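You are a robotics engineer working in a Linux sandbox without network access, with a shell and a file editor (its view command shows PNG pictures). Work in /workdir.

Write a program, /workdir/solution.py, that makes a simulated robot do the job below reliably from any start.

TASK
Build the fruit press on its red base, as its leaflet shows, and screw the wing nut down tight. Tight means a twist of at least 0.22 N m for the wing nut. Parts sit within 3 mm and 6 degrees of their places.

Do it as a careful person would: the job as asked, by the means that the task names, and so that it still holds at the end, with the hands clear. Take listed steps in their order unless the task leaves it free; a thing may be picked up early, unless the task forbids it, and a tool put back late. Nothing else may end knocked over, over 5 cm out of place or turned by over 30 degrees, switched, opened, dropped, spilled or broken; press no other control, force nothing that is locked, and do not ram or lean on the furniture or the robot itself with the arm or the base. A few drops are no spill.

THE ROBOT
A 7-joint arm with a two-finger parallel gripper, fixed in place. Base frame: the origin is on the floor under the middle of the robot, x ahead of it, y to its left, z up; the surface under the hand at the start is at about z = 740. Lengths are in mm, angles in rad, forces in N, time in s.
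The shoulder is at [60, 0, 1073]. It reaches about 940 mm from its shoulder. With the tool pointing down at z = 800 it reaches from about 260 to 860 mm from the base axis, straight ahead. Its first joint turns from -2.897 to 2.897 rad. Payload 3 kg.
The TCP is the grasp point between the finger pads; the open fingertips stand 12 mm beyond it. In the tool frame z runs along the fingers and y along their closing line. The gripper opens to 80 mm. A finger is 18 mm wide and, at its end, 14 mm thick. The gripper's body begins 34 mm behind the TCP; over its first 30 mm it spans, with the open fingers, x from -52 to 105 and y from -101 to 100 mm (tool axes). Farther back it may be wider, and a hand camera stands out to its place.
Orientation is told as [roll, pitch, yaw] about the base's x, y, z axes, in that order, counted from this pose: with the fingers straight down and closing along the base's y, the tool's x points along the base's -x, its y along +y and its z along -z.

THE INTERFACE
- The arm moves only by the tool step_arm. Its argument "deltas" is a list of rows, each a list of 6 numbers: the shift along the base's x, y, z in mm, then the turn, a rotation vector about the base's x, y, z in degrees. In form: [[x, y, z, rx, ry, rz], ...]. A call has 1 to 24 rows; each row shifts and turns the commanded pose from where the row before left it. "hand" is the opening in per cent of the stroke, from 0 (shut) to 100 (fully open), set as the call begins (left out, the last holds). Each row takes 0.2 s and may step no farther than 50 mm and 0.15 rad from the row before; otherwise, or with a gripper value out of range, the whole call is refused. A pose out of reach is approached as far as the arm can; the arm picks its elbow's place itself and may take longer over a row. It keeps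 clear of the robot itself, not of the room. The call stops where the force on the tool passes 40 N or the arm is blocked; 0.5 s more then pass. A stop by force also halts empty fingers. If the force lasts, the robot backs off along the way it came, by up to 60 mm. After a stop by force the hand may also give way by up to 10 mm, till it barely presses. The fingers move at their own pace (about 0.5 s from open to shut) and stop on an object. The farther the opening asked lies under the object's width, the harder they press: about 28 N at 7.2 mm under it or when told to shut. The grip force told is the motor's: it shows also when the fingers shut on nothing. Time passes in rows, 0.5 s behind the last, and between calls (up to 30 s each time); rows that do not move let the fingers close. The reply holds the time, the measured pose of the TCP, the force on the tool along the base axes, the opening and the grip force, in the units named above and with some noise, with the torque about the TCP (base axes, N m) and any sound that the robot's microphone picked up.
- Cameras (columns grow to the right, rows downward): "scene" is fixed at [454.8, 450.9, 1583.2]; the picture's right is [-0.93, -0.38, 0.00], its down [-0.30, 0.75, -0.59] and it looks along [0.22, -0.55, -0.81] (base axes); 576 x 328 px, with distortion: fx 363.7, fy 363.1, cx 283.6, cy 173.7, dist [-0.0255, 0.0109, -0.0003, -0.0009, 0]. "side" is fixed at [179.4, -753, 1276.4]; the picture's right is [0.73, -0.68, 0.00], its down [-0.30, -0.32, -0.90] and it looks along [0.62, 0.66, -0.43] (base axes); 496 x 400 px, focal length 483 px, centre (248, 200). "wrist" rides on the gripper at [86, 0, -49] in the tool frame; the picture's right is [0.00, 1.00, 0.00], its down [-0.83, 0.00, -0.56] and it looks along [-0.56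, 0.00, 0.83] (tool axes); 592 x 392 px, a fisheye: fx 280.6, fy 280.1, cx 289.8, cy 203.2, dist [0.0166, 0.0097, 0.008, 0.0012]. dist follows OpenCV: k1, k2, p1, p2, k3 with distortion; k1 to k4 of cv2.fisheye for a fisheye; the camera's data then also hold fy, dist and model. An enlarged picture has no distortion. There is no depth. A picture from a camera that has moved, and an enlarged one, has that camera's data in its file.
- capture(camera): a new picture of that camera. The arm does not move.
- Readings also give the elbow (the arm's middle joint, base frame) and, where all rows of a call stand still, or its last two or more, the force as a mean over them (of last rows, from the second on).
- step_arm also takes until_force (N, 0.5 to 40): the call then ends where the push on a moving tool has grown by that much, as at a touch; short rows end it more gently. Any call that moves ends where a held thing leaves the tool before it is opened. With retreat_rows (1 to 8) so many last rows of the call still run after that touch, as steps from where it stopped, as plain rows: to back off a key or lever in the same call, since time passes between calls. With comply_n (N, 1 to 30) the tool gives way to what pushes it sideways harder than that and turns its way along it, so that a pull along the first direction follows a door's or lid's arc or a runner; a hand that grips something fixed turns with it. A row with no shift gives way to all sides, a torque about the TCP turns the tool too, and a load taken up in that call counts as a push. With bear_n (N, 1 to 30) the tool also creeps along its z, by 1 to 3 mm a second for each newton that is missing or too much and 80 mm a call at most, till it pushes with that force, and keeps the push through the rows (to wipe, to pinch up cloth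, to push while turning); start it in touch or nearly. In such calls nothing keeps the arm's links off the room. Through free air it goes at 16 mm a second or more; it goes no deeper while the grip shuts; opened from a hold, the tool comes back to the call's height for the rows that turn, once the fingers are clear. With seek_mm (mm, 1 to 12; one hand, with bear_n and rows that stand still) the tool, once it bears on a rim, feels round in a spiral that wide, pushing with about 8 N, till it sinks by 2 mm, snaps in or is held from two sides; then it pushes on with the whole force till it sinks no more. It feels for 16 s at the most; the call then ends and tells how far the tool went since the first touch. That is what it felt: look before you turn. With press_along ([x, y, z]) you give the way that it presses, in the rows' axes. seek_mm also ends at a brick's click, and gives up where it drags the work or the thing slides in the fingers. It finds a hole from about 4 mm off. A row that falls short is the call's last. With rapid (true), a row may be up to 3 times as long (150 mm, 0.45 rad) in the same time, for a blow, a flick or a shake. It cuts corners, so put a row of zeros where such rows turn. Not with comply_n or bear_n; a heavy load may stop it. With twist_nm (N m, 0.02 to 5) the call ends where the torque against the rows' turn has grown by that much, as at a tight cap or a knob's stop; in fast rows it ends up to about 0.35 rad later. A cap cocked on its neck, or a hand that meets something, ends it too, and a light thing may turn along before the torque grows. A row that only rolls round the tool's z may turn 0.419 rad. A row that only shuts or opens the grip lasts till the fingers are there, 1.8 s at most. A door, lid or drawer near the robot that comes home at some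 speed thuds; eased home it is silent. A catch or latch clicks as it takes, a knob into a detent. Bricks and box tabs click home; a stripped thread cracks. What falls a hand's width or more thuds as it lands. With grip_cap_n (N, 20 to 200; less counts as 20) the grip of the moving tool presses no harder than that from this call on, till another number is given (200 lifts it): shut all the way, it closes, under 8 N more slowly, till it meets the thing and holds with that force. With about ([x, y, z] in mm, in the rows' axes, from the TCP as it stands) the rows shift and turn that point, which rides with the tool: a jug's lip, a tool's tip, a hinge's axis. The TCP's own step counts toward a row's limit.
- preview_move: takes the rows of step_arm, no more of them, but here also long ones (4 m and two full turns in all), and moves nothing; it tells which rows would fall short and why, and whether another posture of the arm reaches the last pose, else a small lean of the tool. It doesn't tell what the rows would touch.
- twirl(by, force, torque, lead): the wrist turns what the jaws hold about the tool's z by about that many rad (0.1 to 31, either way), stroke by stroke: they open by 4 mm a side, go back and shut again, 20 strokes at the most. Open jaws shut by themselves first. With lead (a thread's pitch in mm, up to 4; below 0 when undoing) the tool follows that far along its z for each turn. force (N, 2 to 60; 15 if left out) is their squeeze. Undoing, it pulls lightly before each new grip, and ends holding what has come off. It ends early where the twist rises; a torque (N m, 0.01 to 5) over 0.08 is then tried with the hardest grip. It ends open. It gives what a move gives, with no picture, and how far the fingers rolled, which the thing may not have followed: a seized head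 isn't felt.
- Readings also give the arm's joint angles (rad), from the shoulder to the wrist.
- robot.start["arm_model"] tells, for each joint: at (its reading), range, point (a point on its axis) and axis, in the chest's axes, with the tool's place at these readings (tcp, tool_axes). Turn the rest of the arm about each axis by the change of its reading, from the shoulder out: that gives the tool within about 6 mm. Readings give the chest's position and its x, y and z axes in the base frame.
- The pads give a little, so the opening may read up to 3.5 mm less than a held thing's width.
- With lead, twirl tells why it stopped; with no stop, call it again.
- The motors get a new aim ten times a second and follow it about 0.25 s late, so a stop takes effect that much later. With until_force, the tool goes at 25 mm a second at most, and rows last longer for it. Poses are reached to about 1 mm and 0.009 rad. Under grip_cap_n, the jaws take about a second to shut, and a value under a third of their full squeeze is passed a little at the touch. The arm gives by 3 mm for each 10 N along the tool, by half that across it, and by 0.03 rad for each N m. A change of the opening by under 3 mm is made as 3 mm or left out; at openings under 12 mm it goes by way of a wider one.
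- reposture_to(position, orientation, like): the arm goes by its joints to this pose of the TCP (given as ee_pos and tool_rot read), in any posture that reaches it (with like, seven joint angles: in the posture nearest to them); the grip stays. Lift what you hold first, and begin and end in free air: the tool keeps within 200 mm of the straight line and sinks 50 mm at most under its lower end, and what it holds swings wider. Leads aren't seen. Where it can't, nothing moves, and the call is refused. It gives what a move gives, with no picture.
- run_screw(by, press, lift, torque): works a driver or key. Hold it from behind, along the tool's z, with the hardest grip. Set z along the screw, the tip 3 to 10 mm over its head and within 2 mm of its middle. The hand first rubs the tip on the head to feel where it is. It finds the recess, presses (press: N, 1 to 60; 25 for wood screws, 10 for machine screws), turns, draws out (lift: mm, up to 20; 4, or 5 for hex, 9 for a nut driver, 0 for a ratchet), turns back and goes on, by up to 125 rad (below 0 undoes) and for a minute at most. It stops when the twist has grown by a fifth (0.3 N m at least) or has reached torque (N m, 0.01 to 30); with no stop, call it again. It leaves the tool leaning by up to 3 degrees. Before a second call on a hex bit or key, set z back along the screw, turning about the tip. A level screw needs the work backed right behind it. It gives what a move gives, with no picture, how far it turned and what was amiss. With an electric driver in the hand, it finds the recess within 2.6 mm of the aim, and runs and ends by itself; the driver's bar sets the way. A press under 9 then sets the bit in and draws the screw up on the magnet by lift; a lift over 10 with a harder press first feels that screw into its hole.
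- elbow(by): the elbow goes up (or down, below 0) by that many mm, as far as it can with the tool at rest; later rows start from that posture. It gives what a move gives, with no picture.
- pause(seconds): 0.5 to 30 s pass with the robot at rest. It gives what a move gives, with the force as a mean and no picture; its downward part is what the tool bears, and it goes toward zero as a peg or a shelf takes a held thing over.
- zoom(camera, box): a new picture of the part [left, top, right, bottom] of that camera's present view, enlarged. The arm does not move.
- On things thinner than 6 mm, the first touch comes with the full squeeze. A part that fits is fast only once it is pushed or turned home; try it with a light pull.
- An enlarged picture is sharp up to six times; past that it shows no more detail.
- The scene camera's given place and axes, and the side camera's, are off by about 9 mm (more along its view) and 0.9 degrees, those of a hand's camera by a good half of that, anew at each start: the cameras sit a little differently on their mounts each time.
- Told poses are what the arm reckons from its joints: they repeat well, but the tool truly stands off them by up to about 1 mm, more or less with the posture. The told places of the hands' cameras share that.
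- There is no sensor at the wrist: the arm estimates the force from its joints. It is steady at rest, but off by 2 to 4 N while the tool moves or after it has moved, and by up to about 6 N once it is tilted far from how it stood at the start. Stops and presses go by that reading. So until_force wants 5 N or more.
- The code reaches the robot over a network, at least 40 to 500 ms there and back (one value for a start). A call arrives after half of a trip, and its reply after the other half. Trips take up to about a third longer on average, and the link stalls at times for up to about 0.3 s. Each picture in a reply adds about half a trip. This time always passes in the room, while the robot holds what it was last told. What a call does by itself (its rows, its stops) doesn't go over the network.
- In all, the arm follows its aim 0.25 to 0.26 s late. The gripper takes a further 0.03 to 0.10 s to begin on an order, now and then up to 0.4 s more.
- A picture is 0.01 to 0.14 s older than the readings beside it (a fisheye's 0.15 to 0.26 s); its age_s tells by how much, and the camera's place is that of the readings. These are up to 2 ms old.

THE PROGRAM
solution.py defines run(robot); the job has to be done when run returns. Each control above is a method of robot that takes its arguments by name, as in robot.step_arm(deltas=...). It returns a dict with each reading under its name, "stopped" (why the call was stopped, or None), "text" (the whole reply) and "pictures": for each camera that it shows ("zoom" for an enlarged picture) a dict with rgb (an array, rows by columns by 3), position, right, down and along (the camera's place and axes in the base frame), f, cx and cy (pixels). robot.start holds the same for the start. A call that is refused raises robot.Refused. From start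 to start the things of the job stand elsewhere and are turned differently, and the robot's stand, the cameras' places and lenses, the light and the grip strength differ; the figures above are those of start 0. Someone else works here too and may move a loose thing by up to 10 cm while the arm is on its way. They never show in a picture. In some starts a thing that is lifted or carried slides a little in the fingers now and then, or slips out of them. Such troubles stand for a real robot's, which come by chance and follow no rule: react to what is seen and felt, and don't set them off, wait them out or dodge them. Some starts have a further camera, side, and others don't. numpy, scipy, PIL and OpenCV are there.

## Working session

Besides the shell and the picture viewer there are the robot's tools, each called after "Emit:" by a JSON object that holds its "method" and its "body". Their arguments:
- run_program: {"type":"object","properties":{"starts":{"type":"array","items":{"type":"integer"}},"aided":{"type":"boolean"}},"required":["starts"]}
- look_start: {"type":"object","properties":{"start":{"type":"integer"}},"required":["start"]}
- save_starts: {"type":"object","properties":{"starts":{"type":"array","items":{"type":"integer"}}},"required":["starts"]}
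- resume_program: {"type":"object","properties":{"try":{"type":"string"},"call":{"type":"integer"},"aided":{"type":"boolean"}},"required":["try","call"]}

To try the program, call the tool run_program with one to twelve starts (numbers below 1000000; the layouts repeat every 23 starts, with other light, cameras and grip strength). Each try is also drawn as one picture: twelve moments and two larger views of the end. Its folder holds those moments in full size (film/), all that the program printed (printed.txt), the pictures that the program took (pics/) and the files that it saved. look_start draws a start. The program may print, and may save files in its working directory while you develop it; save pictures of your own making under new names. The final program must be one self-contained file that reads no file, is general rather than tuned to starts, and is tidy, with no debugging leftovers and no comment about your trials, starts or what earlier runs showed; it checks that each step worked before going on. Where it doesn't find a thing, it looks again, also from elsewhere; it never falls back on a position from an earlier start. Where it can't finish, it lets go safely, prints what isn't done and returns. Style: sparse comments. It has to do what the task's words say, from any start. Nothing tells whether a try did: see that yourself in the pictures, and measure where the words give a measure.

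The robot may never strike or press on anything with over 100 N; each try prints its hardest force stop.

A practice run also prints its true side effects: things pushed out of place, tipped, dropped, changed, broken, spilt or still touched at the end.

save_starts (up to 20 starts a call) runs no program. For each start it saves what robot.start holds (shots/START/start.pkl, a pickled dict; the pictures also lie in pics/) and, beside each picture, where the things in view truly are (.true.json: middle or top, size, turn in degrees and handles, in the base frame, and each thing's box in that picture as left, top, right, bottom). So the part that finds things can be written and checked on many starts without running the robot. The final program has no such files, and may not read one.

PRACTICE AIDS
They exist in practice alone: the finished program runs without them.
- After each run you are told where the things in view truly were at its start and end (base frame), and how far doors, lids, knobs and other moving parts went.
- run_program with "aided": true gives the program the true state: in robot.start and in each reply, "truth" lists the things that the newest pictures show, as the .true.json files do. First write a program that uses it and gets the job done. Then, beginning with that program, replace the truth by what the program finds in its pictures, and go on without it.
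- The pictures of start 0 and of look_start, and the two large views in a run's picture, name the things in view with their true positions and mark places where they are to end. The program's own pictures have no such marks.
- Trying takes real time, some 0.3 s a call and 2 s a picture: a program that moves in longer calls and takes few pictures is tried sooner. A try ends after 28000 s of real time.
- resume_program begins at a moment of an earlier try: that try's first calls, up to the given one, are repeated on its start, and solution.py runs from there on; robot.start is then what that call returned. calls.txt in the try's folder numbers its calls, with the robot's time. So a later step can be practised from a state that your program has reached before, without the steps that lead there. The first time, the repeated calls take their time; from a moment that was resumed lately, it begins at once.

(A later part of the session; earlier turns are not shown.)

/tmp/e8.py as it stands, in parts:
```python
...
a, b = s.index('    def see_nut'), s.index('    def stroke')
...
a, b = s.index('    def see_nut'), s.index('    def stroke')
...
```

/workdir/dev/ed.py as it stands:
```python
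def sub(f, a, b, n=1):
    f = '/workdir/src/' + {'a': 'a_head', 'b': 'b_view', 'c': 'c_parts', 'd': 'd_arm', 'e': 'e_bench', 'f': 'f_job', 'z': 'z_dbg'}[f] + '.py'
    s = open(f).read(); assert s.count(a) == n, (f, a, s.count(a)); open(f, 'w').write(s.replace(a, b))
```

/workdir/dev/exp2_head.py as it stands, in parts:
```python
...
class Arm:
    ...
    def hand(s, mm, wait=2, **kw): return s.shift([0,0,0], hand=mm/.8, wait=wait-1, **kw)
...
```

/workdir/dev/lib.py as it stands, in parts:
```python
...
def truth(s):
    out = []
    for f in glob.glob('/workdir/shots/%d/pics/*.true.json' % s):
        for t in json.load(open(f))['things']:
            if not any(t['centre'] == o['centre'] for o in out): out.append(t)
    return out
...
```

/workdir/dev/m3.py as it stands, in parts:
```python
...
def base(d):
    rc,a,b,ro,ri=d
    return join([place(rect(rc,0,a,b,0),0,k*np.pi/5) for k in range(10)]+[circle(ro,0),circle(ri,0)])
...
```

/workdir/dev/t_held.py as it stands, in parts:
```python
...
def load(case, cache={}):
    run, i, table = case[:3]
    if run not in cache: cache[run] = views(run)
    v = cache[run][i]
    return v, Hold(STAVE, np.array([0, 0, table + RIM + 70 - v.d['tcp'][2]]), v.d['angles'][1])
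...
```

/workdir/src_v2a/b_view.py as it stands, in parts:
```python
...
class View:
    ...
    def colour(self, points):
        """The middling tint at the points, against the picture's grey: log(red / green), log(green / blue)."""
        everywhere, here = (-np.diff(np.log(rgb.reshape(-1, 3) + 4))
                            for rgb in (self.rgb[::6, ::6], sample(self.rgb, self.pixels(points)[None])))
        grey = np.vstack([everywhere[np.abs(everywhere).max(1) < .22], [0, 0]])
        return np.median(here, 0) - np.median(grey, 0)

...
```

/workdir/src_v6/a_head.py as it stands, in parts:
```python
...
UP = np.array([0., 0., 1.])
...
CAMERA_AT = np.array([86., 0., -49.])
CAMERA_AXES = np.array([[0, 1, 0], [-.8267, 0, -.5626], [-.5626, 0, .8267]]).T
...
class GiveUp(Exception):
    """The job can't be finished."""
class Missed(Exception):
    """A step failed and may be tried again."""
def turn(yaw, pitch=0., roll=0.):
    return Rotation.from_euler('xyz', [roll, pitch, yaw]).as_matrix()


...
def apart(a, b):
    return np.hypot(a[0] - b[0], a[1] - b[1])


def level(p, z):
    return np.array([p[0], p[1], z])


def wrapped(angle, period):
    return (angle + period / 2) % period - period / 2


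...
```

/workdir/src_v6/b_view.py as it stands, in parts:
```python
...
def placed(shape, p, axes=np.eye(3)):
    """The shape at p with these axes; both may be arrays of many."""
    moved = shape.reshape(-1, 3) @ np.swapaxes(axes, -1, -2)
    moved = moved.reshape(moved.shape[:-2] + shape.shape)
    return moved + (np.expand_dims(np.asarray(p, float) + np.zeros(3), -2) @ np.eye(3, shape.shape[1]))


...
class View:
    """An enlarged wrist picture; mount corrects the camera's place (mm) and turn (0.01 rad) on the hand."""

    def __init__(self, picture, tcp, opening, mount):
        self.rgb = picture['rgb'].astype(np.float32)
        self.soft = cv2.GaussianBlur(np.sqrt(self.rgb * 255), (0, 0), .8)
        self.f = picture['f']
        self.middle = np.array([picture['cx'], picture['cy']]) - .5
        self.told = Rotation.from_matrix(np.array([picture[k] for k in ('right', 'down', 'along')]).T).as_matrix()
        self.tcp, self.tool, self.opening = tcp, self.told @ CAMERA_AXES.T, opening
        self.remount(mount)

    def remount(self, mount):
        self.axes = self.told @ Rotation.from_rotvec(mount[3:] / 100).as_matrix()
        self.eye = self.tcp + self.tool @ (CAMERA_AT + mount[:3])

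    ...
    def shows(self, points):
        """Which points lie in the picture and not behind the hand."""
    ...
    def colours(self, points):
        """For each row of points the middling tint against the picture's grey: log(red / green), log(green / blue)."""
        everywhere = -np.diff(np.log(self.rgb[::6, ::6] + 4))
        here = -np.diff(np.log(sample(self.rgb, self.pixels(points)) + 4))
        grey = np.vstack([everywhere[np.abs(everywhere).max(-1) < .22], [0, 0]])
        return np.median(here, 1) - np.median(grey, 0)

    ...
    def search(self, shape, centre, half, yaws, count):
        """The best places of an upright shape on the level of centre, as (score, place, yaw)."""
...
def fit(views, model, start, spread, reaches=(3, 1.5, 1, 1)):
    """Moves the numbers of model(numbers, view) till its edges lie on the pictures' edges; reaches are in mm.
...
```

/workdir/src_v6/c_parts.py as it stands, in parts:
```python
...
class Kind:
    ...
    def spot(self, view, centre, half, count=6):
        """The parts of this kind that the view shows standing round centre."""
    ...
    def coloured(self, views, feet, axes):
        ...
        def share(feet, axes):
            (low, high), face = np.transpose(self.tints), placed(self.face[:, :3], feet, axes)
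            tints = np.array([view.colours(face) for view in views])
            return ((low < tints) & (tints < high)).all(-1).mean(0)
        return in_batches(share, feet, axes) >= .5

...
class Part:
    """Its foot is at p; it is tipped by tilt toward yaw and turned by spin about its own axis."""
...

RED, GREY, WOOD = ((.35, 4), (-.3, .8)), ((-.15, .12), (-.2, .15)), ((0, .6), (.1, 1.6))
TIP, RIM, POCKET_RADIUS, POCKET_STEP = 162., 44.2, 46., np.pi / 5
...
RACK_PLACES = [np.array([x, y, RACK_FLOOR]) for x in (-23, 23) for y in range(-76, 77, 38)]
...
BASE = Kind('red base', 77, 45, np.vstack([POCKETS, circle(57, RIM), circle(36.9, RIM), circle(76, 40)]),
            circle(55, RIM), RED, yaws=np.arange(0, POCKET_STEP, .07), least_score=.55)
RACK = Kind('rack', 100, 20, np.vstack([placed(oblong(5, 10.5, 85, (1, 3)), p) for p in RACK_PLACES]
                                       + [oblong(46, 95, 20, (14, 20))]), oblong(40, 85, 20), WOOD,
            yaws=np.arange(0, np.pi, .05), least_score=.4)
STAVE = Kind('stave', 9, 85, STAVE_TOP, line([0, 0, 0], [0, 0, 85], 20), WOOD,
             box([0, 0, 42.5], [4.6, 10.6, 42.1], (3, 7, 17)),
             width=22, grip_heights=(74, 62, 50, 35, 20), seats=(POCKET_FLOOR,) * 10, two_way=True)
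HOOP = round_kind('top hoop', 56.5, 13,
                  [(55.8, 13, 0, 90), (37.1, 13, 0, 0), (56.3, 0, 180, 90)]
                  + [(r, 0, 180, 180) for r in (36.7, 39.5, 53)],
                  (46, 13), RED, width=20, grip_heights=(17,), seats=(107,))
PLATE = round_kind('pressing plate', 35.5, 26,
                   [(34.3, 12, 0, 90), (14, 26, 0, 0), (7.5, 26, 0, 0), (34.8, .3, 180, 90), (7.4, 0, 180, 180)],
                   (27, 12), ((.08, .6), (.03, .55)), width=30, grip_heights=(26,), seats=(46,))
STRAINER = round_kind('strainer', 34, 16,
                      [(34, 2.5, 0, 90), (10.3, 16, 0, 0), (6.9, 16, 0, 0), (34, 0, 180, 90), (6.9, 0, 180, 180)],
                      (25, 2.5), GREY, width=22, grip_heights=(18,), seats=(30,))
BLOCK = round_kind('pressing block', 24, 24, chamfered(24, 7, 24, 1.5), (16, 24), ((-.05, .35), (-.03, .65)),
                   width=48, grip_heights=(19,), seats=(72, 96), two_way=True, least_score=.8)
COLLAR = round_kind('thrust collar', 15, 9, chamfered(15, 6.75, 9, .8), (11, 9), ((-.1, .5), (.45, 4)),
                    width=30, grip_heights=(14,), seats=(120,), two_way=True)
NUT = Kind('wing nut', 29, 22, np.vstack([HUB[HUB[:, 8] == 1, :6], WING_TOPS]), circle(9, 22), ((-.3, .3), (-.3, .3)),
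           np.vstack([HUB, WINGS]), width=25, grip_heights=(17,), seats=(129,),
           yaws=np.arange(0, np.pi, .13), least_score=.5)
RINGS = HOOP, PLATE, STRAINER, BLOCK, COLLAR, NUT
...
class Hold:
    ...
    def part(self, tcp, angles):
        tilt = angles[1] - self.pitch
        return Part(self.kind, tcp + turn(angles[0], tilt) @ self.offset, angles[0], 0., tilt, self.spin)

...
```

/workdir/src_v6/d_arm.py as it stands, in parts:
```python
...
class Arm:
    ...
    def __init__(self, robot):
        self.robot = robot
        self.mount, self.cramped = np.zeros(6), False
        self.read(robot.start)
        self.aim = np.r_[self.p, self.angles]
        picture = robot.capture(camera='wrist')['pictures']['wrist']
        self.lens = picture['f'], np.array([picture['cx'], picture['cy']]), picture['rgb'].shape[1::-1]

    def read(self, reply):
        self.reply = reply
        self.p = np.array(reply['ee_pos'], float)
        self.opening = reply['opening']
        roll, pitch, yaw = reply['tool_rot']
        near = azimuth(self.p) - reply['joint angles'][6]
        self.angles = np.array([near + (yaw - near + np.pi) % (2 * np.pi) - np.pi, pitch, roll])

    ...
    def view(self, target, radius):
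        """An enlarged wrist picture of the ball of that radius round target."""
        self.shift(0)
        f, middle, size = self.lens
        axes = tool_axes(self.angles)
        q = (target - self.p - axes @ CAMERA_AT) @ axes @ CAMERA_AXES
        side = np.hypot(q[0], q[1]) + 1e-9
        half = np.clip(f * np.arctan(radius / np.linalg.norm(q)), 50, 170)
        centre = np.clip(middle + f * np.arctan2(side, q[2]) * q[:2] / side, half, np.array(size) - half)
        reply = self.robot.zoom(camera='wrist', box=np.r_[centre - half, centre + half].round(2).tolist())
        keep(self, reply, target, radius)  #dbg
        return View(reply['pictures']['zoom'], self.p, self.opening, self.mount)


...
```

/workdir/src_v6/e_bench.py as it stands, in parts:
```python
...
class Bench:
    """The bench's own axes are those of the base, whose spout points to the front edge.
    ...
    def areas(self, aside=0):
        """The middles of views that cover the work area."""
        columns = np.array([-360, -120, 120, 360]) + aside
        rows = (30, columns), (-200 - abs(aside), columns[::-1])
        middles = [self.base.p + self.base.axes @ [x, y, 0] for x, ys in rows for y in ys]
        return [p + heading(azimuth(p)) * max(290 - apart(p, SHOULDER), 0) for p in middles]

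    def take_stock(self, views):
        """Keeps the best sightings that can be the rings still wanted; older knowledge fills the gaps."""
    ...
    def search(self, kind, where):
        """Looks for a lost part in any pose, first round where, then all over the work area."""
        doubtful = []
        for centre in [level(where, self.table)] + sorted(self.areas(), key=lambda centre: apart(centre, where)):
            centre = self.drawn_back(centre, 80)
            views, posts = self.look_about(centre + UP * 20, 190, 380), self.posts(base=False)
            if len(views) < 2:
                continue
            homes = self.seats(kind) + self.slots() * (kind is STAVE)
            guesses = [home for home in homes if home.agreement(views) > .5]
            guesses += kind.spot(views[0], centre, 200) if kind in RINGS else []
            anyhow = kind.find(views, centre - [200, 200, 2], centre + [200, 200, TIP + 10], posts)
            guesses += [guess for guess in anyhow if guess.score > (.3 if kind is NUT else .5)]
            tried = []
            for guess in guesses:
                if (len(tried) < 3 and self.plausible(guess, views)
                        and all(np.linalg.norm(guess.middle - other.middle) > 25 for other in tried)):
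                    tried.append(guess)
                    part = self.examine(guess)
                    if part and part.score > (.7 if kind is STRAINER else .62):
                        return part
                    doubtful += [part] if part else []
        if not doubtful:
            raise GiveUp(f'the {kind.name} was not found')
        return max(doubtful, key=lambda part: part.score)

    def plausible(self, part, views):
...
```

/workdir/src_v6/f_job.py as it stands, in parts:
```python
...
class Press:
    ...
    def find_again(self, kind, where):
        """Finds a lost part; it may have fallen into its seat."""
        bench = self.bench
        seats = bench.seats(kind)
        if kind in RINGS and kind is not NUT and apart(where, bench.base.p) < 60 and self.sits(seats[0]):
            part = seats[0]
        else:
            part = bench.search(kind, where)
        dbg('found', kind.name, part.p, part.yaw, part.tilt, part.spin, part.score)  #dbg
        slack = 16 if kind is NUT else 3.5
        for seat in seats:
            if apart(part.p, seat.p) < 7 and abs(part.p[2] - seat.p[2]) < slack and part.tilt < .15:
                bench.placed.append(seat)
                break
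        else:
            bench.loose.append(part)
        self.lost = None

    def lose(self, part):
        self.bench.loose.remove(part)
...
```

View /workdir/runs/053_start61/film.png

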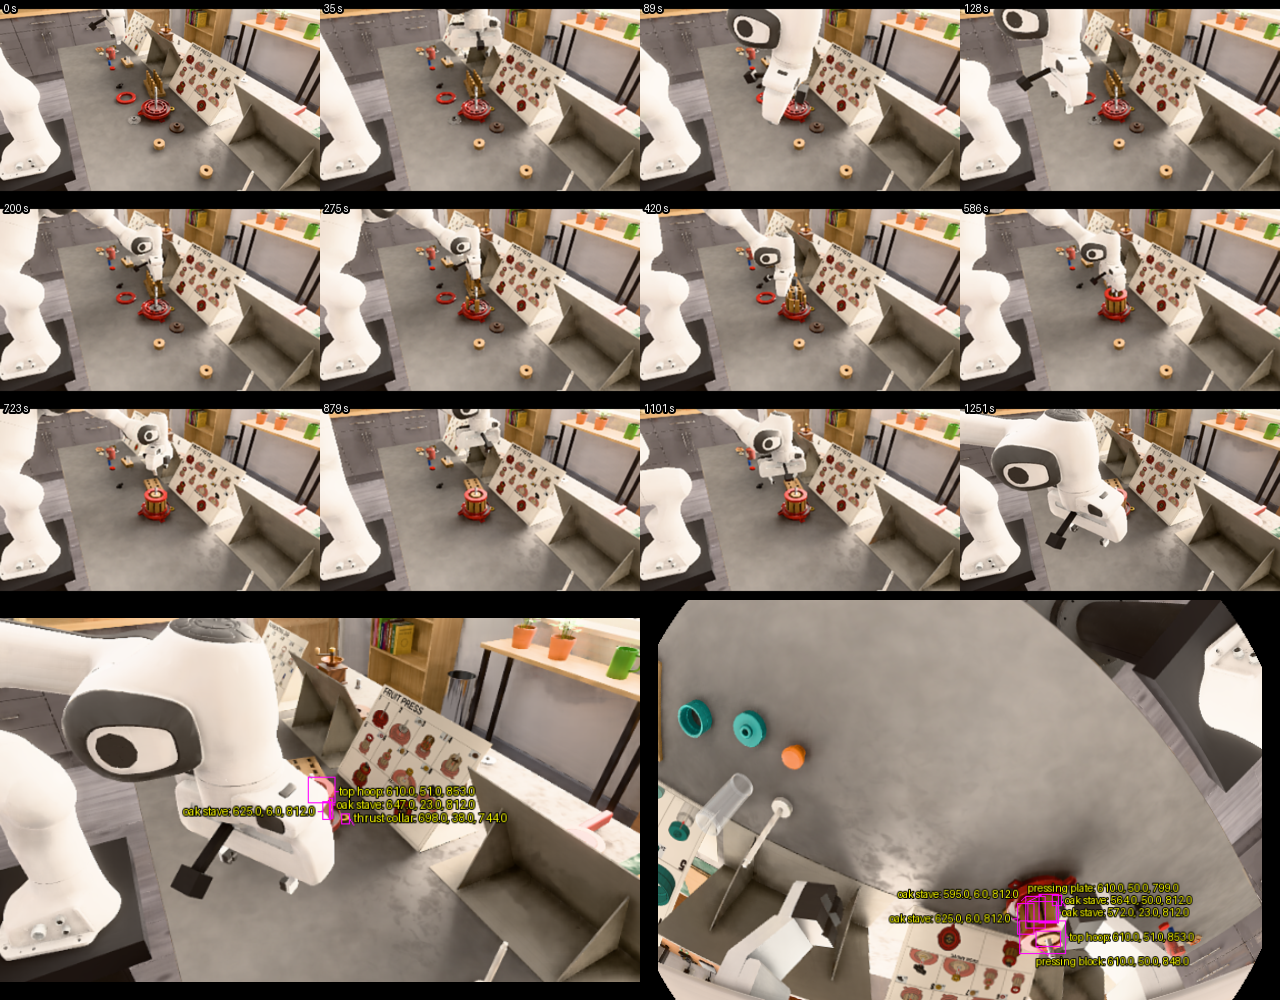

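```bash
cd /workdir && cp solution.py /workdir/dev/solution_053.py && ls runs/053_start61 && ls runs/053_start61/pics | wc -l && ls runs/053_start61/pics | head -8 && cat runs/053_start61/pics/$(ls runs/053_start61/pics | grep zoom.json | head -1) | head -c 900; echo; grep -n zoom runs/053_start61/calls.txt | awk '{printf "%s ", $2}'; echo; for r in runs/04[34]_start{15,38}; do [ -f $r/log.txt ] && echo $r && grep -E "stock|collar" $r/log.txt | grep -v preview | cut -c1-260; done
```

```text
calls.txt
film
film.png
pics
printed.txt
solution.py
310
000_scene.json
000_scene.png
000_side.json
000_side.png
000_wrist.json
000_wrist.png
001_wrist.json
001_wrist.png
{"position": [549.9, 206.4, 1171.3], "right": [-0.3887, 0.9213, 0.0027], "down": [0.8468, 0.3561, 0.3951], "along": [0.363, 0.1558, -0.9186], "f": 477.3, "cx": 297.7, "cy": 434.1, "age_s": 0.196}
3.2 8.2 11.0 14.6 19.9 25.1 31.3 35.9 40.5 46.3 55.3 58.6 61.9 65.2 68.7 72.0 75.5 79.0 95.5 100.2 103.5 107.0 110.1 113.8 117.2 120.6 124.0 132.0 135.3 138.6 141.9 146.4 149.9 153.5 157.5 166.8 181.8 196.0 199.5 212.6 225.6 232.8 247.1 260.3 268.2 282.6 295.6 299.6 315.5 328.2 334.6 347.5 360.7 365.9 379.0 391.6 398.4 411.3 423.9 427.6 442.4 455.0 463.2 479.7 492.4 499.6 513.6 526.1 534.4 547.6 562.1 566.6 579.6 591.9 597.9 611.3 624.6 629.7 644.0 657.1 659.5 663.5 669.2 673.5 678.2 689.8 694.1 720.1 724.6 728.9 733.2 742.3 747.0 751.3 755.6 782.6 787.3 791.6 795.9 830.2 834.9 839.2 851.0 883.8 888.5 892.9 897.2 932.4 937.0 941.1 945.4 957.9 962.6 967.1 971.4 1001.2 1006.0 1010.3 1014.6 1041.9 1046.6 1050.8 1055.0 1067.5 1072.2 1076.6 1080.9 1104.7 1109.1 1113.5 1117.9 1133.1 1137.8 1142.2 1146.5 1155.0 1159.5 1163.8 1168.1 1179.5 1184.0 1188.3 1201.5 1213.0 1217.8 1222.2 1226.5 1237.3 1242.1 1246.4 1250.7 
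runs/044_start38
[17 96] stock [('hoop', [511.9, 245.1], 0.96), ('plate', [648.5, -100.1], 0.91), ('strainer', [487.6, 45.4], 0.92), ('block', [523.5, -165.1], 0.97), ('block', [623.0, -366.5], 0.96), ('collar', [698.9, 38.7], 0.76), ('nut', [516.3, 380.0], 0.68)]
[18 111] grip thrust collar 14.7 [ -5.   0. -14.] 0.0 [703.7   40.02 754.04] [0.26 0.   0.  ] 46 1.93
[19 128] last look thrust collar [4.71 3.72] 0.14 0.62
[27 202] examined thrust collar [699.07  38.76 744.54] [([698.6, 38.3, 744.2], 0.01, 0.68), ([698.6, 38.3, 744.2], 0.01, 0.66), ([698.3, 37.9, 746.3], 0.16, 0.48)]
[31 246] examined thrust collar [657.05 169.83 770.41] [([677.5, 192.8, 772.0], 1.57, 0.42), ([682.8, 196.0, 773.8], 1.57, 0.39), ([684.7, 196.9, 769.2], 1.57, 0.36)]
[35 274] examined thrust collar [ 649.45 -100.52  769.53] []
[43 374] examined thrust collar [699.27  38.71 744.54] [([698.4, 38.3, 744.4], 0.01, 0.69), ([698.4, 38.3, 744.5], 0.01, 0.68), ([698.0, 38.1, 747.6], 0.31, 0.42)]
[51 471] examined thrust collar [698.72  38.45 744.54] [([698.5, 38.2, 744.0], 0.01, 0.69), ([698.5, 38.2, 744.0], 0.01, 0.67), ([698.0, 38.0, 746.5], 0.27, 0.45)]
[55 515] examined thrust collar [664.1  345.15 752.58] [([693.7, 352.2, 767.4], 1.55, 0.24)]
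[59 544] examined thrust collar [640.72 209.72 764.35] [([666.0, 202.2, 771.9], 1.55, 0.3), ([640.6, 209.7, 764.4], 1.52, 0.27), ([656.7, 201.2, 768.2], 1.49, 0.25)]
[67 608] examined thrust collar [ 608.46 -111.01  753.97] []
[71 651] examined thrust collar [ 496.13 -150.16  751.8 ] []
[87 801] examined thrust collar [652.99 314.56 758.67] [([689.5, 292.9, 773.3], 1.56, 0.29), ([698.0, 294.7, 764.9], 1.56, 0.28), ([652.8, 314.9, 758.4], 1.12, 0.23)]
[91 831] examined thrust collar [644.06 265.02 759.63] [([679.0, 276.4, 766.6], 1.54, 0.28), ([678.6, 270.5, 766.8], 1.55, 0.25), ([643.9, 265.0, 759.6], 1.12, 0.2)]
[95 859] examined thrust collar [656.21 335.94 772.07] [([660.8, 348.5, 769.4], 1.12, 0.27), ([689.7, 335.6, 791.6], 1.3, 0.26)]
[103 929] examined thrust collar [ 597.07 -353.72  755.43] []
[107 964] found thrust collar [698.45  38.32 740.04] 1.6582841711099068 0.0 0.0 0.6879704073486951
[107 964] grip thrust collar 16.9 [ -5.    -0.   -16.72] 0.45 [703.37  37.46 756.76] [-0.17  0.45  0.  ] 46 5.97
[108 992] last look thrust collar [-0.28 -0.11] 0.34 0.57
[116 1071] examined thrust collar [698.89  39.17 744.54] [([698.6, 38.3, 744.0], 0.01, 0.65), ([698.5, 38.3, 744.2], 0.01, 0.64), ([698.1, 38.3, 747.5], 0.27, 0.44)]
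[120 1118] examined thrust collar [685.33  41.41 769.58] [([698.5, 38.2, 744.5], 0.01, 0.67), ([698.1, 38.2, 745.9], 0.18, 0.53), ([686.5, 48.6, 765.3], 1.56, 0.48)]
[124 1169] examined thrust collar [671.48 168.64 755.18] [([687.7, 198.3, 767.5], 1.55, 0.41), ([692.1, 200.3, 763.3], 1.54, 0.38)]
[132 1250] examined thrust collar [699.04  38.74 744.54] [([698.4, 38.4, 744.3], 0.01, 0.67), ([698.4, 38.4, 744.4], 0.01, 0.67), ([698.1, 38.7, 747.3], 0.25, 0.45)]
[136 1296] examined thrust collar [682.2   23.78 765.36] [([698.6, 38.4, 744.4], 0.0, 0.67), ([697.9, 38.2, 747.5], 0.28, 0.47), ([686.1, 49.8, 766.7], 1.54, 0.39)]
[144 1397] examined thrust collar [698.77  38.69 744.54] [([698.6, 38.4, 744.4], 0.01, 0.66), ([698.6, 38.4, 744.4], 0.01, 0.66), ([698.2, 38.7, 748.0], 0.28, 0.44)]
[148 1440] examined thrust collar [665.09 173.81 763.55] [([695.9, 201.8, 768.7], 1.52, 0.37), ([685.4, 198.2, 765.2], 1.54, 0.37), ([691.7, 199.8, 774.1], 1.53, 0.36)]
[152 1469] examined thrust collar [638.46 200.28 751.46] [([666.8, 202.7, 770.1], 1.57, 0.37), ([664.5, 198.2, 769.8], 1.55, 0.31), ([658.7, 180.9, 771.5], 1.2, 0.26)]
[160 1541] examined thrust collar [605.28 -86.51 762.62] [([612.0, -87.8, 756.5], 1.47, 0.4)]
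[164 1575] examined thrust collar [ 607.75 -112.34  758.23] []
[176 1694] examined thrust collar [ 628.64 -137.36  759.97] []
[184 1770] examined thrust collar [638.97 227.23 767.88] [([639.1, 226.6, 768.0], 1.05, 0.32), ([673.7, 240.2, 766.4], 1.54, 0.29)]
[188 1798] examined thrust collar [652.51 327.27 762.37] [([674.6, 298.2, 774.4], 1.56, 0.29), ([674.8, 330.9, 798.5], 1.37, 0.28)]
[192 1826] examined thrust collar [645.95 278.27 760.45] [([668.7, 296.9, 763.5], 1.03, 0.31), ([646.1, 278.3, 759.4], 1.1, 0.21)]
[200 1892] examined thrust collar [ 593.11 -355.99  752.83] []
[204 1925] found thrust collar [698.5   38.17 740.04] 0.2968355757308263 0.0 0.0 0.6709319358532349
[204 1925] grip thrust collar 18.1 [ -5.    -0.   -16.72] 0.45 [703.38  37.05 756.76] [-0.23  0.45  0.  ] 46 4.81
[205 1953] last look thrust collar [-0.01  0.07] 0.32 0.58
[213 2027] examined thrust collar [698.84  38.78 744.54] [([698.4, 38.2, 744.5], 0.02, 0.66), ([698.4, 38.2, 744.5], 0.01, 0.65), ([698.0, 38.4, 747.8], 0.28, 0.46)]
[217 2072] examined thrust collar [686.07  41.12 766.24] [([698.5, 38.4, 744.2], 0.01, 0.68), ([698.1, 38.4, 745.3], 0.14, 0.56), ([686.5, 48.5, 765.1], 1.56, 0.44)]
[221 2119] examined thrust collar [670.89 167.6  756.7 ] [([686.3, 197.3, 771.7], 1.5, 0.38), ([691.5, 199.8, 765.0], 1.5, 0.37), ([698.0, 202.2, 766.0], 1.52, 0.36)]
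[229 2206] examined thrust collar [699.25  38.67 744.54] [([698.4, 38.2, 744.3], 0.01, 0.69), ([698.4, 38.2, 744.4], 0.01, 0.68), ([698.0, 38.3, 747.6], 0.27, 0.42)]
[237 2301] examined thrust collar [698.55  38.43 744.54] [([698.5, 38.4, 744.3], 0.01, 0.69), ([698.5, 38.3, 744.4], 0.01, 0.68), ([698.1, 38.5, 747.5], 0.25, 0.46)]
[241 2347] examined thrust collar [639.02 207.67 767.49] [([666.9, 202.6, 770.0], 1.57, 0.36), ([667.0, 203.2, 764.0], 1.57, 0.36), ([665.2, 196.6, 773.9], 1.48, 0.29)]
[245 2375] examined thrust collar [663.98 344.28 751.6 ] [([690.7, 344.0, 773.5], 1.55, 0.28), ([675.8, 356.6, 758.7], 1.41, 0.26)]
[253 2442] examined thrust collar [603.7  -86.26 763.03] []
[257 2484] examined thrust collar [ 494.75 -150.17  752.15] []
[269 2591] examined thrust collar [ 639.5  -138.38  754.98] []
[277 2665] examined thrust collar [638.77 227.34 766.55] [([638.9, 227.1, 767.2], 1.08, 0.29), ([634.4, 211.1, 770.9], 1.06, 0.26)]
[281 2693] examined thrust collar [648.16 299.45 773.11] [([681.5, 300.7, 771.7], 1.21, 0.3), ([670.9, 296.2, 765.4], 1.16, 0.28), ([671.9, 304.1, 768.0], 1.14, 0.24)]
[285 2721] examined thrust collar [656.07 337.4  759.39] [([680.5, 328.5, 780.4], 1.56, 0.28), ([679.7, 333.2, 780.0], 1.41, 0.27), ([685.8, 347.8, 771.4], 1.07, 0.25)]
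[293 2789] examined thrust collar [ 592.95 -354.67  753.53] []
[297 2821] found thrust collar [698.55  38.38 740.04] 1.4984048407685115 0.0 0.0 0.6882132705238413
[297 2821] grip thrust collar 10.0 [  0.     0.   -14.84] 0.1 [698.55  38.38 754.88] [3.07 0.1  0.  ] 46 1.59
[298 2846] last look thrust collar [-0.13  0.18] 0.85 0.8
[299 2872] held thrust collar [-0.35  0.    0.03] 0.2 deg 1.00
[353 3586] grip thrust collar 0.0 [  0.   0. -14.] 0.0 [ 445.29 -329.72  754.04] [-0.71  0.    0.  ] 46 20.0
[354 3594] last look thrust collar [-0.07 -0.29] 0.73 0.8
[355 3611] held thrust collar [-0.86  0.    0.25] 0.5 deg 0.98
[356 3626] seat thrust collar 0.7
```

```bash
cd /workdir && cat > dev/replay.py <<'EOF'
exec(open('/workdir/dev/lib.py').read())
def dbg(*a): pass
def raw_views(run, mount=np.zeros(6)):
    out = []
    for f in sorted(glob.glob(f'/workdir/runs/{run}/pics/*_zoom.png'), key=lambda f: int(f.split('/')[-1].split('_')[0])):
        d = json.load(open(f[:-4] + '.json'))
        def make(mount, f=f, d=d):
            told = Rotation.from_matrix(np.array([d[k] for k in ('right', 'down', 'along')]).T).as_matrix()
            tcp = np.array(d['position']) - told @ CAMERA_AXES.T @ CAMERA_AT
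            return View(dict(d, rgb=cv2.imread(f)[..., ::-1]), tcp, 80, mount)
        out.append(make)
    return out
def calibrated(makers, base):
    views, pixels = [], []
    for make in makers:
        view = make(np.zeros(6))
        s = [seen for z in range(-20, 21, 5) for seen in BASE.spot(view, base.p + UP * z, 32, 1)]
        if s:
            seen = max(s, key=lambda seen: seen.score); yaw = base.yaw + wrapped(seen.yaw - base.yaw, POCKET_STEP)
            x, share = fit([view], lambda x, _: placed(BASE.shape, x[:3], turn(x[3])), [*seen.p, yaw], [5, 5, 10, .1])
            if share > .55: views.append(view); pixels.append(view.pixels(placed(BASE.shape, x[:3], turn(x[3]))[:, :3]))
    def model(x, view):
        view.remount(x[4:]); return placed(BASE.shape, x[:3], turn(x[3]))
    misses = lambda x: np.concatenate([view.pixels(model(x, view)[:, :3]) - u for view, u in zip(views, pixels)]).ravel()
    x = least_squares(misses, np.r_[base.p, base.yaw, np.zeros(6)], loss='soft_l1').x
    return fit(views, model, x, [5, 5, 5, .1, 5, 5, 5, 1, 1, 1], (2, 1.5, 1, 1, 1))[0]
EOF
cat > /tmp/t4.py <<'EOF'
exec(open('/workdir/dev/replay.py').read())
M = raw_views('053_start61')
x = calibrated(M[2:10], Part(BASE, np.array([610., 50, 740]), 0.)); print(x.round(2).tolist())
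c = np.array([698.3, 38.2, x[2]]); tiles = []
for i in list(range(2, 36)) + list(range(87, 150)):
    if i >= len(M): break
    v = M[i](x[4:])
    if not v.shows(c[None] + UP * 9)[0]: continue
    found = [(round(float(s), 2), (p - c)[:2].round(1).tolist()) for s, p, _ in v.search(COLLAR.shape, c, 70, (0.,), 3) if apart(p, c) < 6]
    tint = v.colours(placed(COLLAR.face[:, :3], c[None], np.eye(3)[None]))[0]
    print(i, 'eye', (v.eye - c).round(), found, 'tint', tint)
    u = v.pixels(c[None] + UP * 9)[0]; r = int(v.f * 45 / np.linalg.norm(v.eye - c))
    t = cv2.resize(cv2.getRectSubPix(v.rgb[..., ::-1].astype(np.uint8).copy(), (2 * r, 2 * r), (float(u[0]), float(u[1]))), (150, 150))
    tiles.append(cv2.putText(t, str(i), (3, 14), 0, .5, (255, 255, 255)))
tiles = tiles[:48]; tiles += [tiles[0] * 0] * (-len(tiles) % 8)
cv2.imwrite('/tmp/a.png', np.vstack([np.hstack(tiles[k:k + 8]) for k in range(0, len(tiles), 8)]))
EOF
python3 /tmp/t4.py
```

```text
[609.32, 50.28, 740.98, 0.0, -4.62, 1.05, -1.0, -0.55, 0.24, -0.41]
2 eye [-151.    7.  337.] [(0.55, [1.5, 0.0])] tint [0.12 0.32]
3 eye [-149. -164.  282.] [(0.73, [1.5, 0.0])] tint [0.05 0.14]
4 eye [-111.  115.  246.] [(0.48, [1.5, 0.0])] tint [0.64 0.5 ]
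5 eye [-212.    1.  204.] [] tint [0.62 0.  ]
6 eye [-180.  175.  282.] [] tint [0.82 0.53]
7 eye [-131. -110.  401.] [] tint [0.25 0.3 ]
8 eye [-97.   3. 272.] [(0.43, [0.0, 0.0])] tint [0.08 0.34]
11 eye [-138.  -97.  410.] [(0.8, [1.5, 0.0])] tint [0.14 0.33]
12 eye [-135.  111.  410.] [(0.69, [0.0, 1.5])] tint [0.16 0.39]
15 eye [-360.   99.  411.] [] tint [1.09 0.13]
19 eye [-128. -298.  411.] [(0.93, [1.5, 1.5])] tint [0.12 0.33]
20 eye [-108.  -81.  411.] [(0.87, [0.0, 0.0])] tint [0.14 0.36]
21 eye [-79. 145. 411.] [(0.57, [1.5, 1.5])] tint [0.11 0.44]
28 eye [ -89. -125.  411.] [(0.9, [1.5, 0.0])] tint [0.14 0.39]
29 eye [-115.   97.  411.] [(0.78, [1.5, 0.0])] tint [0.17 0.4 ]
30 eye [-131.  314.  411.] [(0.74, [1.5, 1.5])] tint [0.17 0.51]
91 eye [ -73. -104.  398.] [(0.91, [1.5, 0.0])] tint [0.15 0.41]
92 eye [-83.  50. 364.] [(0.81, [1.5, 0.0])] tint [0.14 0.4 ]
93 eye [-268.  -81.  334.] [] tint [ 0.17 -0.05]
94 eye [-122. -256.  362.] [(0.91, [0.0, 0.0])] tint [0.07 0.24]
95 eye [-68.  10. 332.] [(0.75, [1.5, 0.0])] tint [0.13 0.63]
96 eye [-93. 100. 313.] [(0.45, [1.5, 0.0])] tint [0.15 0.58]
97 eye [-184.    1.  296.] [] tint [-0.03  0.02]
99 eye [-74. 130. 398.] [(0.87, [0.0, 1.5])] tint [0.16 0.44]
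100 eye [-144.  270.  362.] [(0.59, [1.5, 0.0])] tint [0.12 0.57]
101 eye [-262.   75.  335.] [] tint [-0.03  0.04]
102 eye [-57. -29. 362.] [(0.91, [0.0, 0.0])] tint [0.1  0.43]
103 eye [-67.  19. 332.] [(0.72, [1.5, 0.0])] tint [0.14 0.64]
104 eye [-94. 109. 312.] [(0.5, [1.5, 0.0])] tint [0.15 0.61]
105 eye [-186.    8.  295.] [] tint [-0.01  0.01]
109 eye [-429.  -77.  370.] [] tint [0.94 0.12]
110 eye [-362. -252.  363.] [] tint [0.12 0.16]
120 eye [-396.  254.  362.] [] tint [0.41 0.96]
121 eye [-450.   56.  354.] [] tint [0.61 0.02]
128 eye [-183.  474.  363.] [(0.44, [1.5, 1.5])] tint [0.23 0.88]
142 eye [-170. -465.  362.] [(0.9, [1.5, 1.5])] tint [0.12 0.48]
```

View /tmp/a.png

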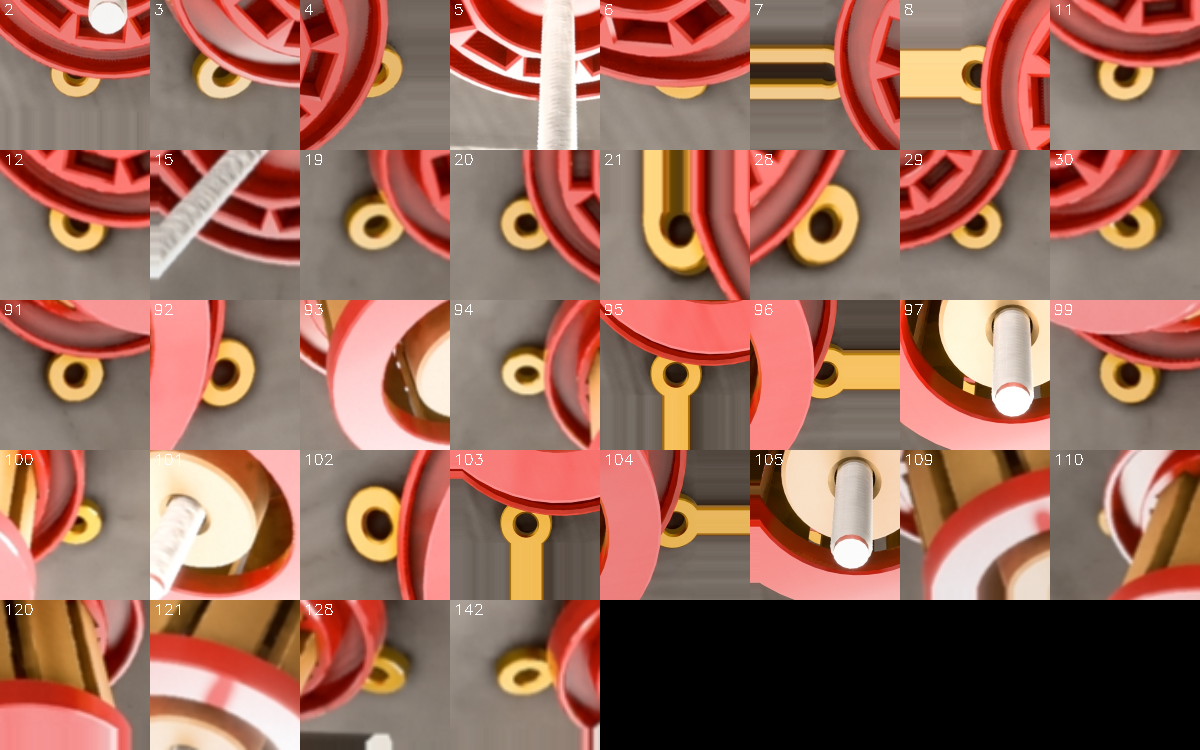

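```bash
cd /workdir && ls shots | wc -l && cat > /tmp/t5.py <<'EOF'
exec(open('/workdir/dev/replay.py').read())
import os
KINDS = {'strainer plate': STRAINER, 'pressing plate': PLATE, 'pressing block': BLOCK, 'thrust collar': COLLAR, 'top hoop': HOOP, 'wing nut': NUT}
rows = []
runs = sorted(glob.glob('/workdir/runs/04[346]_start*') + glob.glob('/workdir/runs/053_start*') + glob.glob('/workdir/runs/03[89]_start*'))
for run in runs[int(sys.argv[1])::2]:
    s = int(run.split('start')[1]); things = [t for t in truth(s % 23) if t['name'] in KINDS] if os.path.isdir('/workdir/shots/%d' % (s % 23)) else []
    M = raw_views(os.path.basename(run))
    if len(M) < 40: continue
    for i in range(10, 18):
        v = M[i](np.zeros(6))
        for t in things:
            kind = KINDS[t['name']]; c = level(np.array(t['centre'], float) * (1000 if abs(t['centre'][0]) < 5 else 1), 740)
            if not v.shows(c[None] + UP * kind.height)[0]: continue
            for sc, p, yaw in v.search(kind.shape, c, 20, kind.yaws, 1):
                if sc > kind.least_score: rows.append((kind.name, s, i, float(sc), *v.colours(placed(kind.face[:, :3], p[None], turn(yaw)[None]))[0].tolist()))
pickle.dump(rows, open('/tmp/tints%s.pkl' % sys.argv[1], 'wb'))
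EOF
python3 -c "
import json,glob
print(json.load(open(glob.glob('/workdir/shots/0/pics/*.true.json')[0]))['things'][-1])"; (timeout 500 python3 /tmp/t5.py 0 & timeout 500 python3 /tmp/t5.py 1; wait); cat > /tmp/t6.py <<'EOF'
exec(open('/workdir/dev/lib.py').read())
rows = sum((pickle.load(open('/tmp/tints%d.pkl' % k, 'rb')) for k in (0, 1)), [])
for kind in RINGS:
    r = [x for x in rows if x[0] == kind.name]
    if not r: continue
    a = np.array([x[1:] for x in r]); lo, hi = np.transpose(kind.tints)
    ok = ((a[:, 3:] > lo) & (a[:, 3:] < hi)).all(1)
    print(kind.name, kind.tints, len(a), 'starts', len(set(a[:, 0])), 'pass %.2f' % ok.mean(), 'starts with none', [int(s) for s in set(a[:, 0]) if not ok[a[:, 0] == s].any()])
    print('   r/g', np.percentile(a[:, 3], [0, 2, 10, 50, 90, 98, 100]), ' g/b', np.percentile(a[:, 4], [0, 2, 10, 50, 90, 98, 100]), 'score', np.percentile(a[:, 2], [2, 10, 50]))
EOF
python3 /tmp/t6.py
```

```text
23
{'name': 'top hoop', 'centre': [622.0, -3.0, 746.0], 'size': [113.0, 113.0, 13.0], 'yaw': 141.0, 'tilt': 0, 'foot_top_z': [740.0, 753.0], 'box': [394, 179, 445, 228]}
top hoop ((0.35, 4), (-0.3, 0.8)) 139 starts 54 pass 1.00 starts with none []
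   r/g [0.5  0.55 0.59 0.76 1.1  1.41 1.61]  g/b [-0.05 -0.04 -0.01  0.02  0.1   0.38  0.66] score [0.68 0.78 0.93]
pressing plate ((0.08, 0.6), (0.03, 0.55)) 141 starts 54 pass 0.99 starts with none []
   r/g [0.08 0.1  0.14 0.2  0.32 0.35 0.4 ]  g/b [0.03 0.04 0.07 0.12 0.3  0.34 0.59] score [0.71 0.76 0.85]
strainer ((-0.15, 0.12), (-0.2, 0.15)) 152 starts 54 pass 1.00 starts with none []
   r/g [-0.08 -0.06 -0.04 -0.02 -0.01  0.    0.01]  g/b [-0.08 -0.05 -0.04 -0.02 -0.01  0.01  0.01] score [0.71 0.76 0.88]
pressing block ((-0.05, 0.35), (-0.03, 0.65)) 251 starts 54 pass 1.00 starts with none []
   r/g [-0.01  0.04  0.08  0.14  0.18  0.2   0.23]  g/b [0.08 0.11 0.14 0.21 0.29 0.33 0.47] score [0.82 0.84 0.91]
thrust collar ((-0.1, 0.5), (0.45, 4)) 176 starts 54 pass 0.86 starts with none [61]
   r/g [0.07 0.08 0.13 0.19 0.23 0.27 0.3 ]  g/b [0.25 0.27 0.42 0.74 1.49 2.11 2.26] score [0.77 0.87 0.94]
```

```bash
cd /workdir && cat > /tmp/t7.py <<'EOF'
exec(open('/workdir/dev/replay.py').read())
import os
rows = []
runs = sorted(glob.glob('/workdir/runs/04[346]_start*') + glob.glob('/workdir/runs/053_start*') + glob.glob('/workdir/runs/03[89]_start*'))
for run in runs[int(sys.argv[1])::2]:
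    s = int(run.split('start')[1]); st = np.array([t['centre'] for t in truth(s % 23) if 'stave' in t['name']])
    M = raw_views(os.path.basename(run))
    if len(M) < 40 or len(st) < 8: continue
    c = level(st.mean(0), 740)
    for i in list(range(10, 19)):
        v = M[i](np.zeros(6))
        if v.shows(c[None] + UP * 20)[0]:
            for sc, p, yaw in v.search(RACK.shape, c, 30, RACK.yaws, 1):
                if sc > RACK.least_score:
                    rows.append(('rack', s, i, float(sc), *v.colours(placed(RACK.face[:, :3], p[None], turn(yaw)[None]))[0].tolist()))
                    feet = np.array([p + turn(yaw) @ q for q in RACK_PLACES])
                    for t in v.colours(placed(STAVE.face[:, :3], feet, np.array([turn(yaw)] * 10)))[::3]: rows.append(('stave', s, i, float(sc), *t.tolist()))
    for i in (1,):
        v = M[i](np.zeros(6)); axis = v.axes @ np.r_[(np.array(v.rgb.shape[1::-1]) / 2 - v.middle) / v.f, 1]; c = v.eye + axis * (784 - v.eye[2]) / axis[2]
        for sc, p, yaw in v.search(BASE.shape, level(c, 740), 50, BASE.yaws, 1):
            if sc > BASE.least_score: rows.append(('red base', s, i, float(sc), *v.colours(placed(BASE.face[:, :3], p[None], turn(yaw)[None]))[0].tolist()))
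pickle.dump(rows, open('/tmp/tints%s.pkl' % sys.argv[1], 'wb'))
EOF
(timeout 550 python3 /tmp/t7.py 0 & timeout 550 python3 /tmp/t7.py 1; wait); sed -i 's/for kind in RINGS:/for kind in RINGS + (RACK, BASE, STAVE):/' /tmp/t6.py; python3 /tmp/t6.py
```

```text
rack ((0, 0.6), (0.1, 1.6)) 160 starts 54 pass 1.00 starts with none []
   r/g [0.18 0.19 0.21 0.25 0.29 0.34 0.4 ]  g/b [0.31 0.32 0.35 0.45 0.64 0.92 1.14] score [0.43 0.48 0.68]
red base ((0.35, 4), (-0.3, 0.8)) 57 starts 52 pass 1.00 starts with none []
   r/g [0.59 0.62 0.66 0.82 0.99 1.14 1.18]  g/b [-0.03 -0.03  0.    0.03  0.07  0.14  0.18] score [0.74 0.82 0.91]
stave ((0, 0.6), (0.1, 1.6)) 640 starts 54 pass 0.97 starts with none []
   r/g [0.06 0.21 0.26 0.35 0.42 0.46 0.5 ]  g/b [0.07 0.33 0.42 0.8  1.32 1.64 1.85] score [0.43 0.48 0.68]
```

```bash
cd /workdir && cat > /tmp/e7.py <<'EOF'
exec(open('/workdir/dev/ed.py').read())
sub('c', "((-.1, .5), (.45, 4))", "((-.1, .5), (.14, 4))")
sub('c', "((.08, .6), (.03, .55))", "((.04, .6), (0, .65))")
sub('c', "((0, .6), (.1, 1.6))", "((0, .6), (.1, 2.4))")
sub('c', '''            return ((low < tints) & (tints < high)).all(-1).mean(0)
''', '''            return ((low - views[0].leniency < tints) & (tints < high + views[0].leniency)).all(-1).mean(0)
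''')
sub('b', '''    """An enlarged wrist picture; mount corrects the camera's place (mm) and turn (0.01 rad) on the hand."""

    def __init__(self, picture, tcp, opening, mount):
''', '''    """An enlarged wrist picture; mount corrects the camera's place (mm) and turn (0.01 rad) on the hand.

    leniency widens the tints that count as a part's colour.
    """

    def __init__(self, picture, tcp, opening, mount, leniency=0.):
''')
sub('b', '''        self.remount(mount)

''', '''        self.leniency = leniency
        self.remount(mount)

''')
sub('d', "self.mount, self.cramped = np.zeros(6), False", "self.mount, self.leniency, self.cramped = np.zeros(6), 0., False")
sub('d', "self.p, self.opening, self.mount)", "self.p, self.opening, self.mount, self.leniency)")
sub('e', '''        if not doubtful:
            raise GiveUp(f'the {kind.name} was not found')
        return max(doubtful, key=lambda part: part.score)
''', '''        if doubtful:
            return max(doubtful, key=lambda part: part.score)
        if self.arm.leniency:
            raise GiveUp(f'the {kind.name} was not found')
        self.arm.leniency = .3
        raise Missed('it does not show in its usual colour')
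''')
sub('f', '''            bench.loose.append(part)
        self.lost = None

    def lose(''', '''            bench.loose.append(part)
        self.lost, self.arm.leniency = None, 0.

    def lose(''')
EOF
python3 /tmp/e7.py && cat > /tmp/t8.py <<'EOF'
exec(open('/workdir/dev/replay.py').read())
import os
class A: pass
runs = sorted(glob.glob('/workdir/runs/04[46]_start*') + glob.glob('/workdir/runs/053_start*'))
NAMES = {'strainer plate': STRAINER, 'pressing plate': PLATE, 'pressing block': BLOCK, 'thrust collar': COLLAR, 'top hoop': HOOP}
for run in runs[int(sys.argv[1])::2]:
    s = int(run.split('start')[1]); M = raw_views(os.path.basename(run))
    if len(M) < 40: continue
    ref = sorted(glob.glob('/workdir/runs/0[34]*_start*/states.txt'), key=lambda f: f)
    ref = [f for f in ref if int(f.split('start')[1].split('/')[0]) % 23 == s % 23 and 'strainer|' in open(f).read()]
    own = [f for f in ref if f.startswith(run + '/')]
    st = eval([l for l in open((own or ref)[-1]) if l.startswith('strainer|')][0].split('|')[2])
    b = Bench(A()); b.base, b.table = st['bench']['base'], st['bench']['table']
    mount = st['mount']
    if not own:
        x = calibrated(M[2:10], b.base); b.base, b.table, mount = Part(BASE, x[:3], x[3]), x[2], x[4:]
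    vs = []
    for i in range(10, 18):
        v = M[i](mount); axis = v.axes @ np.r_[(np.array(v.rgb.shape[1::-1]) / 2 - v.middle) / v.f, 1]
        c = v.eye + axis * (b.table - v.eye[2]) / axis[2]
        vs.append((v, min(b.areas(), key=lambda p: apart(p, c))))
    b.take_stock(vs)
    T = [(NAMES[t['name']], t['centre']) for t in truth(s % 23) if t['name'] in NAMES]
    wrong = [(p.kind.name, p.p[:2].round().tolist(), round(float(p.score), 2)) for p in b.loose if p.kind is not NUT and not any(k is p.kind and apart(c, p.p) < 8 for k, c in T)]
    print(os.path.basename(run), len(b.loose), wrong, [round(float(p.score), 2) for p in b.loose if p.kind in (COLLAR, NUT)], flush=True)
EOF
(timeout 560 python3 /tmp/t8.py 0 > /tmp/o0 & timeout 560 python3 /tmp/t8.py 1 > /tmp/o1; wait); cat /tmp/o0 /tmp/o1 | sort
```

```text
044_start35 7 [] [0.98, 0.63]
044_start36 7 [] [0.93, 0.81]
044_start37 7 [] [0.98, 0.65]
044_start38 7 [] [0.76, 0.68]
044_start39 7 [] [0.97, 0.66]
044_start41 7 [] [0.99, 0.73]
044_start43 7 [] [0.97, 0.75]
044_start45 7 [] [0.98, 0.79]
044_start46 7 [] [0.97, 0.71]
044_start48 7 [] [0.98, 0.75]
044_start50 7 [] [0.97, 0.73]
044_start57 7 [] [0.97, 0.77]
046_start40 7 [] [0.97, 0.76]
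046_start44 7 [] [0.97, 0.78]
046_start47 7 [] [0.94, 0.76]
046_start49 7 [] [0.94, 0.73]
046_start51 7 [] [0.96, 0.7]
046_start52 7 [] [0.98, 0.67]
046_start53 7 [] [0.94, 0.65]
046_start54 7 [] [0.97, 0.71]
046_start55 7 [] [0.98, 0.71]
046_start56 7 [] [0.97, 0.7]
046_start62 7 [] [0.97, 0.68]
046_start65 7 [] [0.97, 0.7]
053_start58 7 [] [0.96, 0.64]
053_start59 7 [] [0.97, 0.77]
053_start60 7 [] [0.98, 0.65]
053_start61 7 [] [0.8, 0.65]
053_start63 7 [] [0.97, 0.71]
053_start64 7 [] [0.98, 0.73]
053_start66 7 [] [0.97, 0.73]
053_start67 7 [] [0.96, 0.72]
053_start68 7 [] [0.96, 0.79]
053_start69 7 [] [0.97, 0.7]
053_start70 7 [] [0.97, 0.8]
053_start71 7 [] [0.98, 0.73]
```

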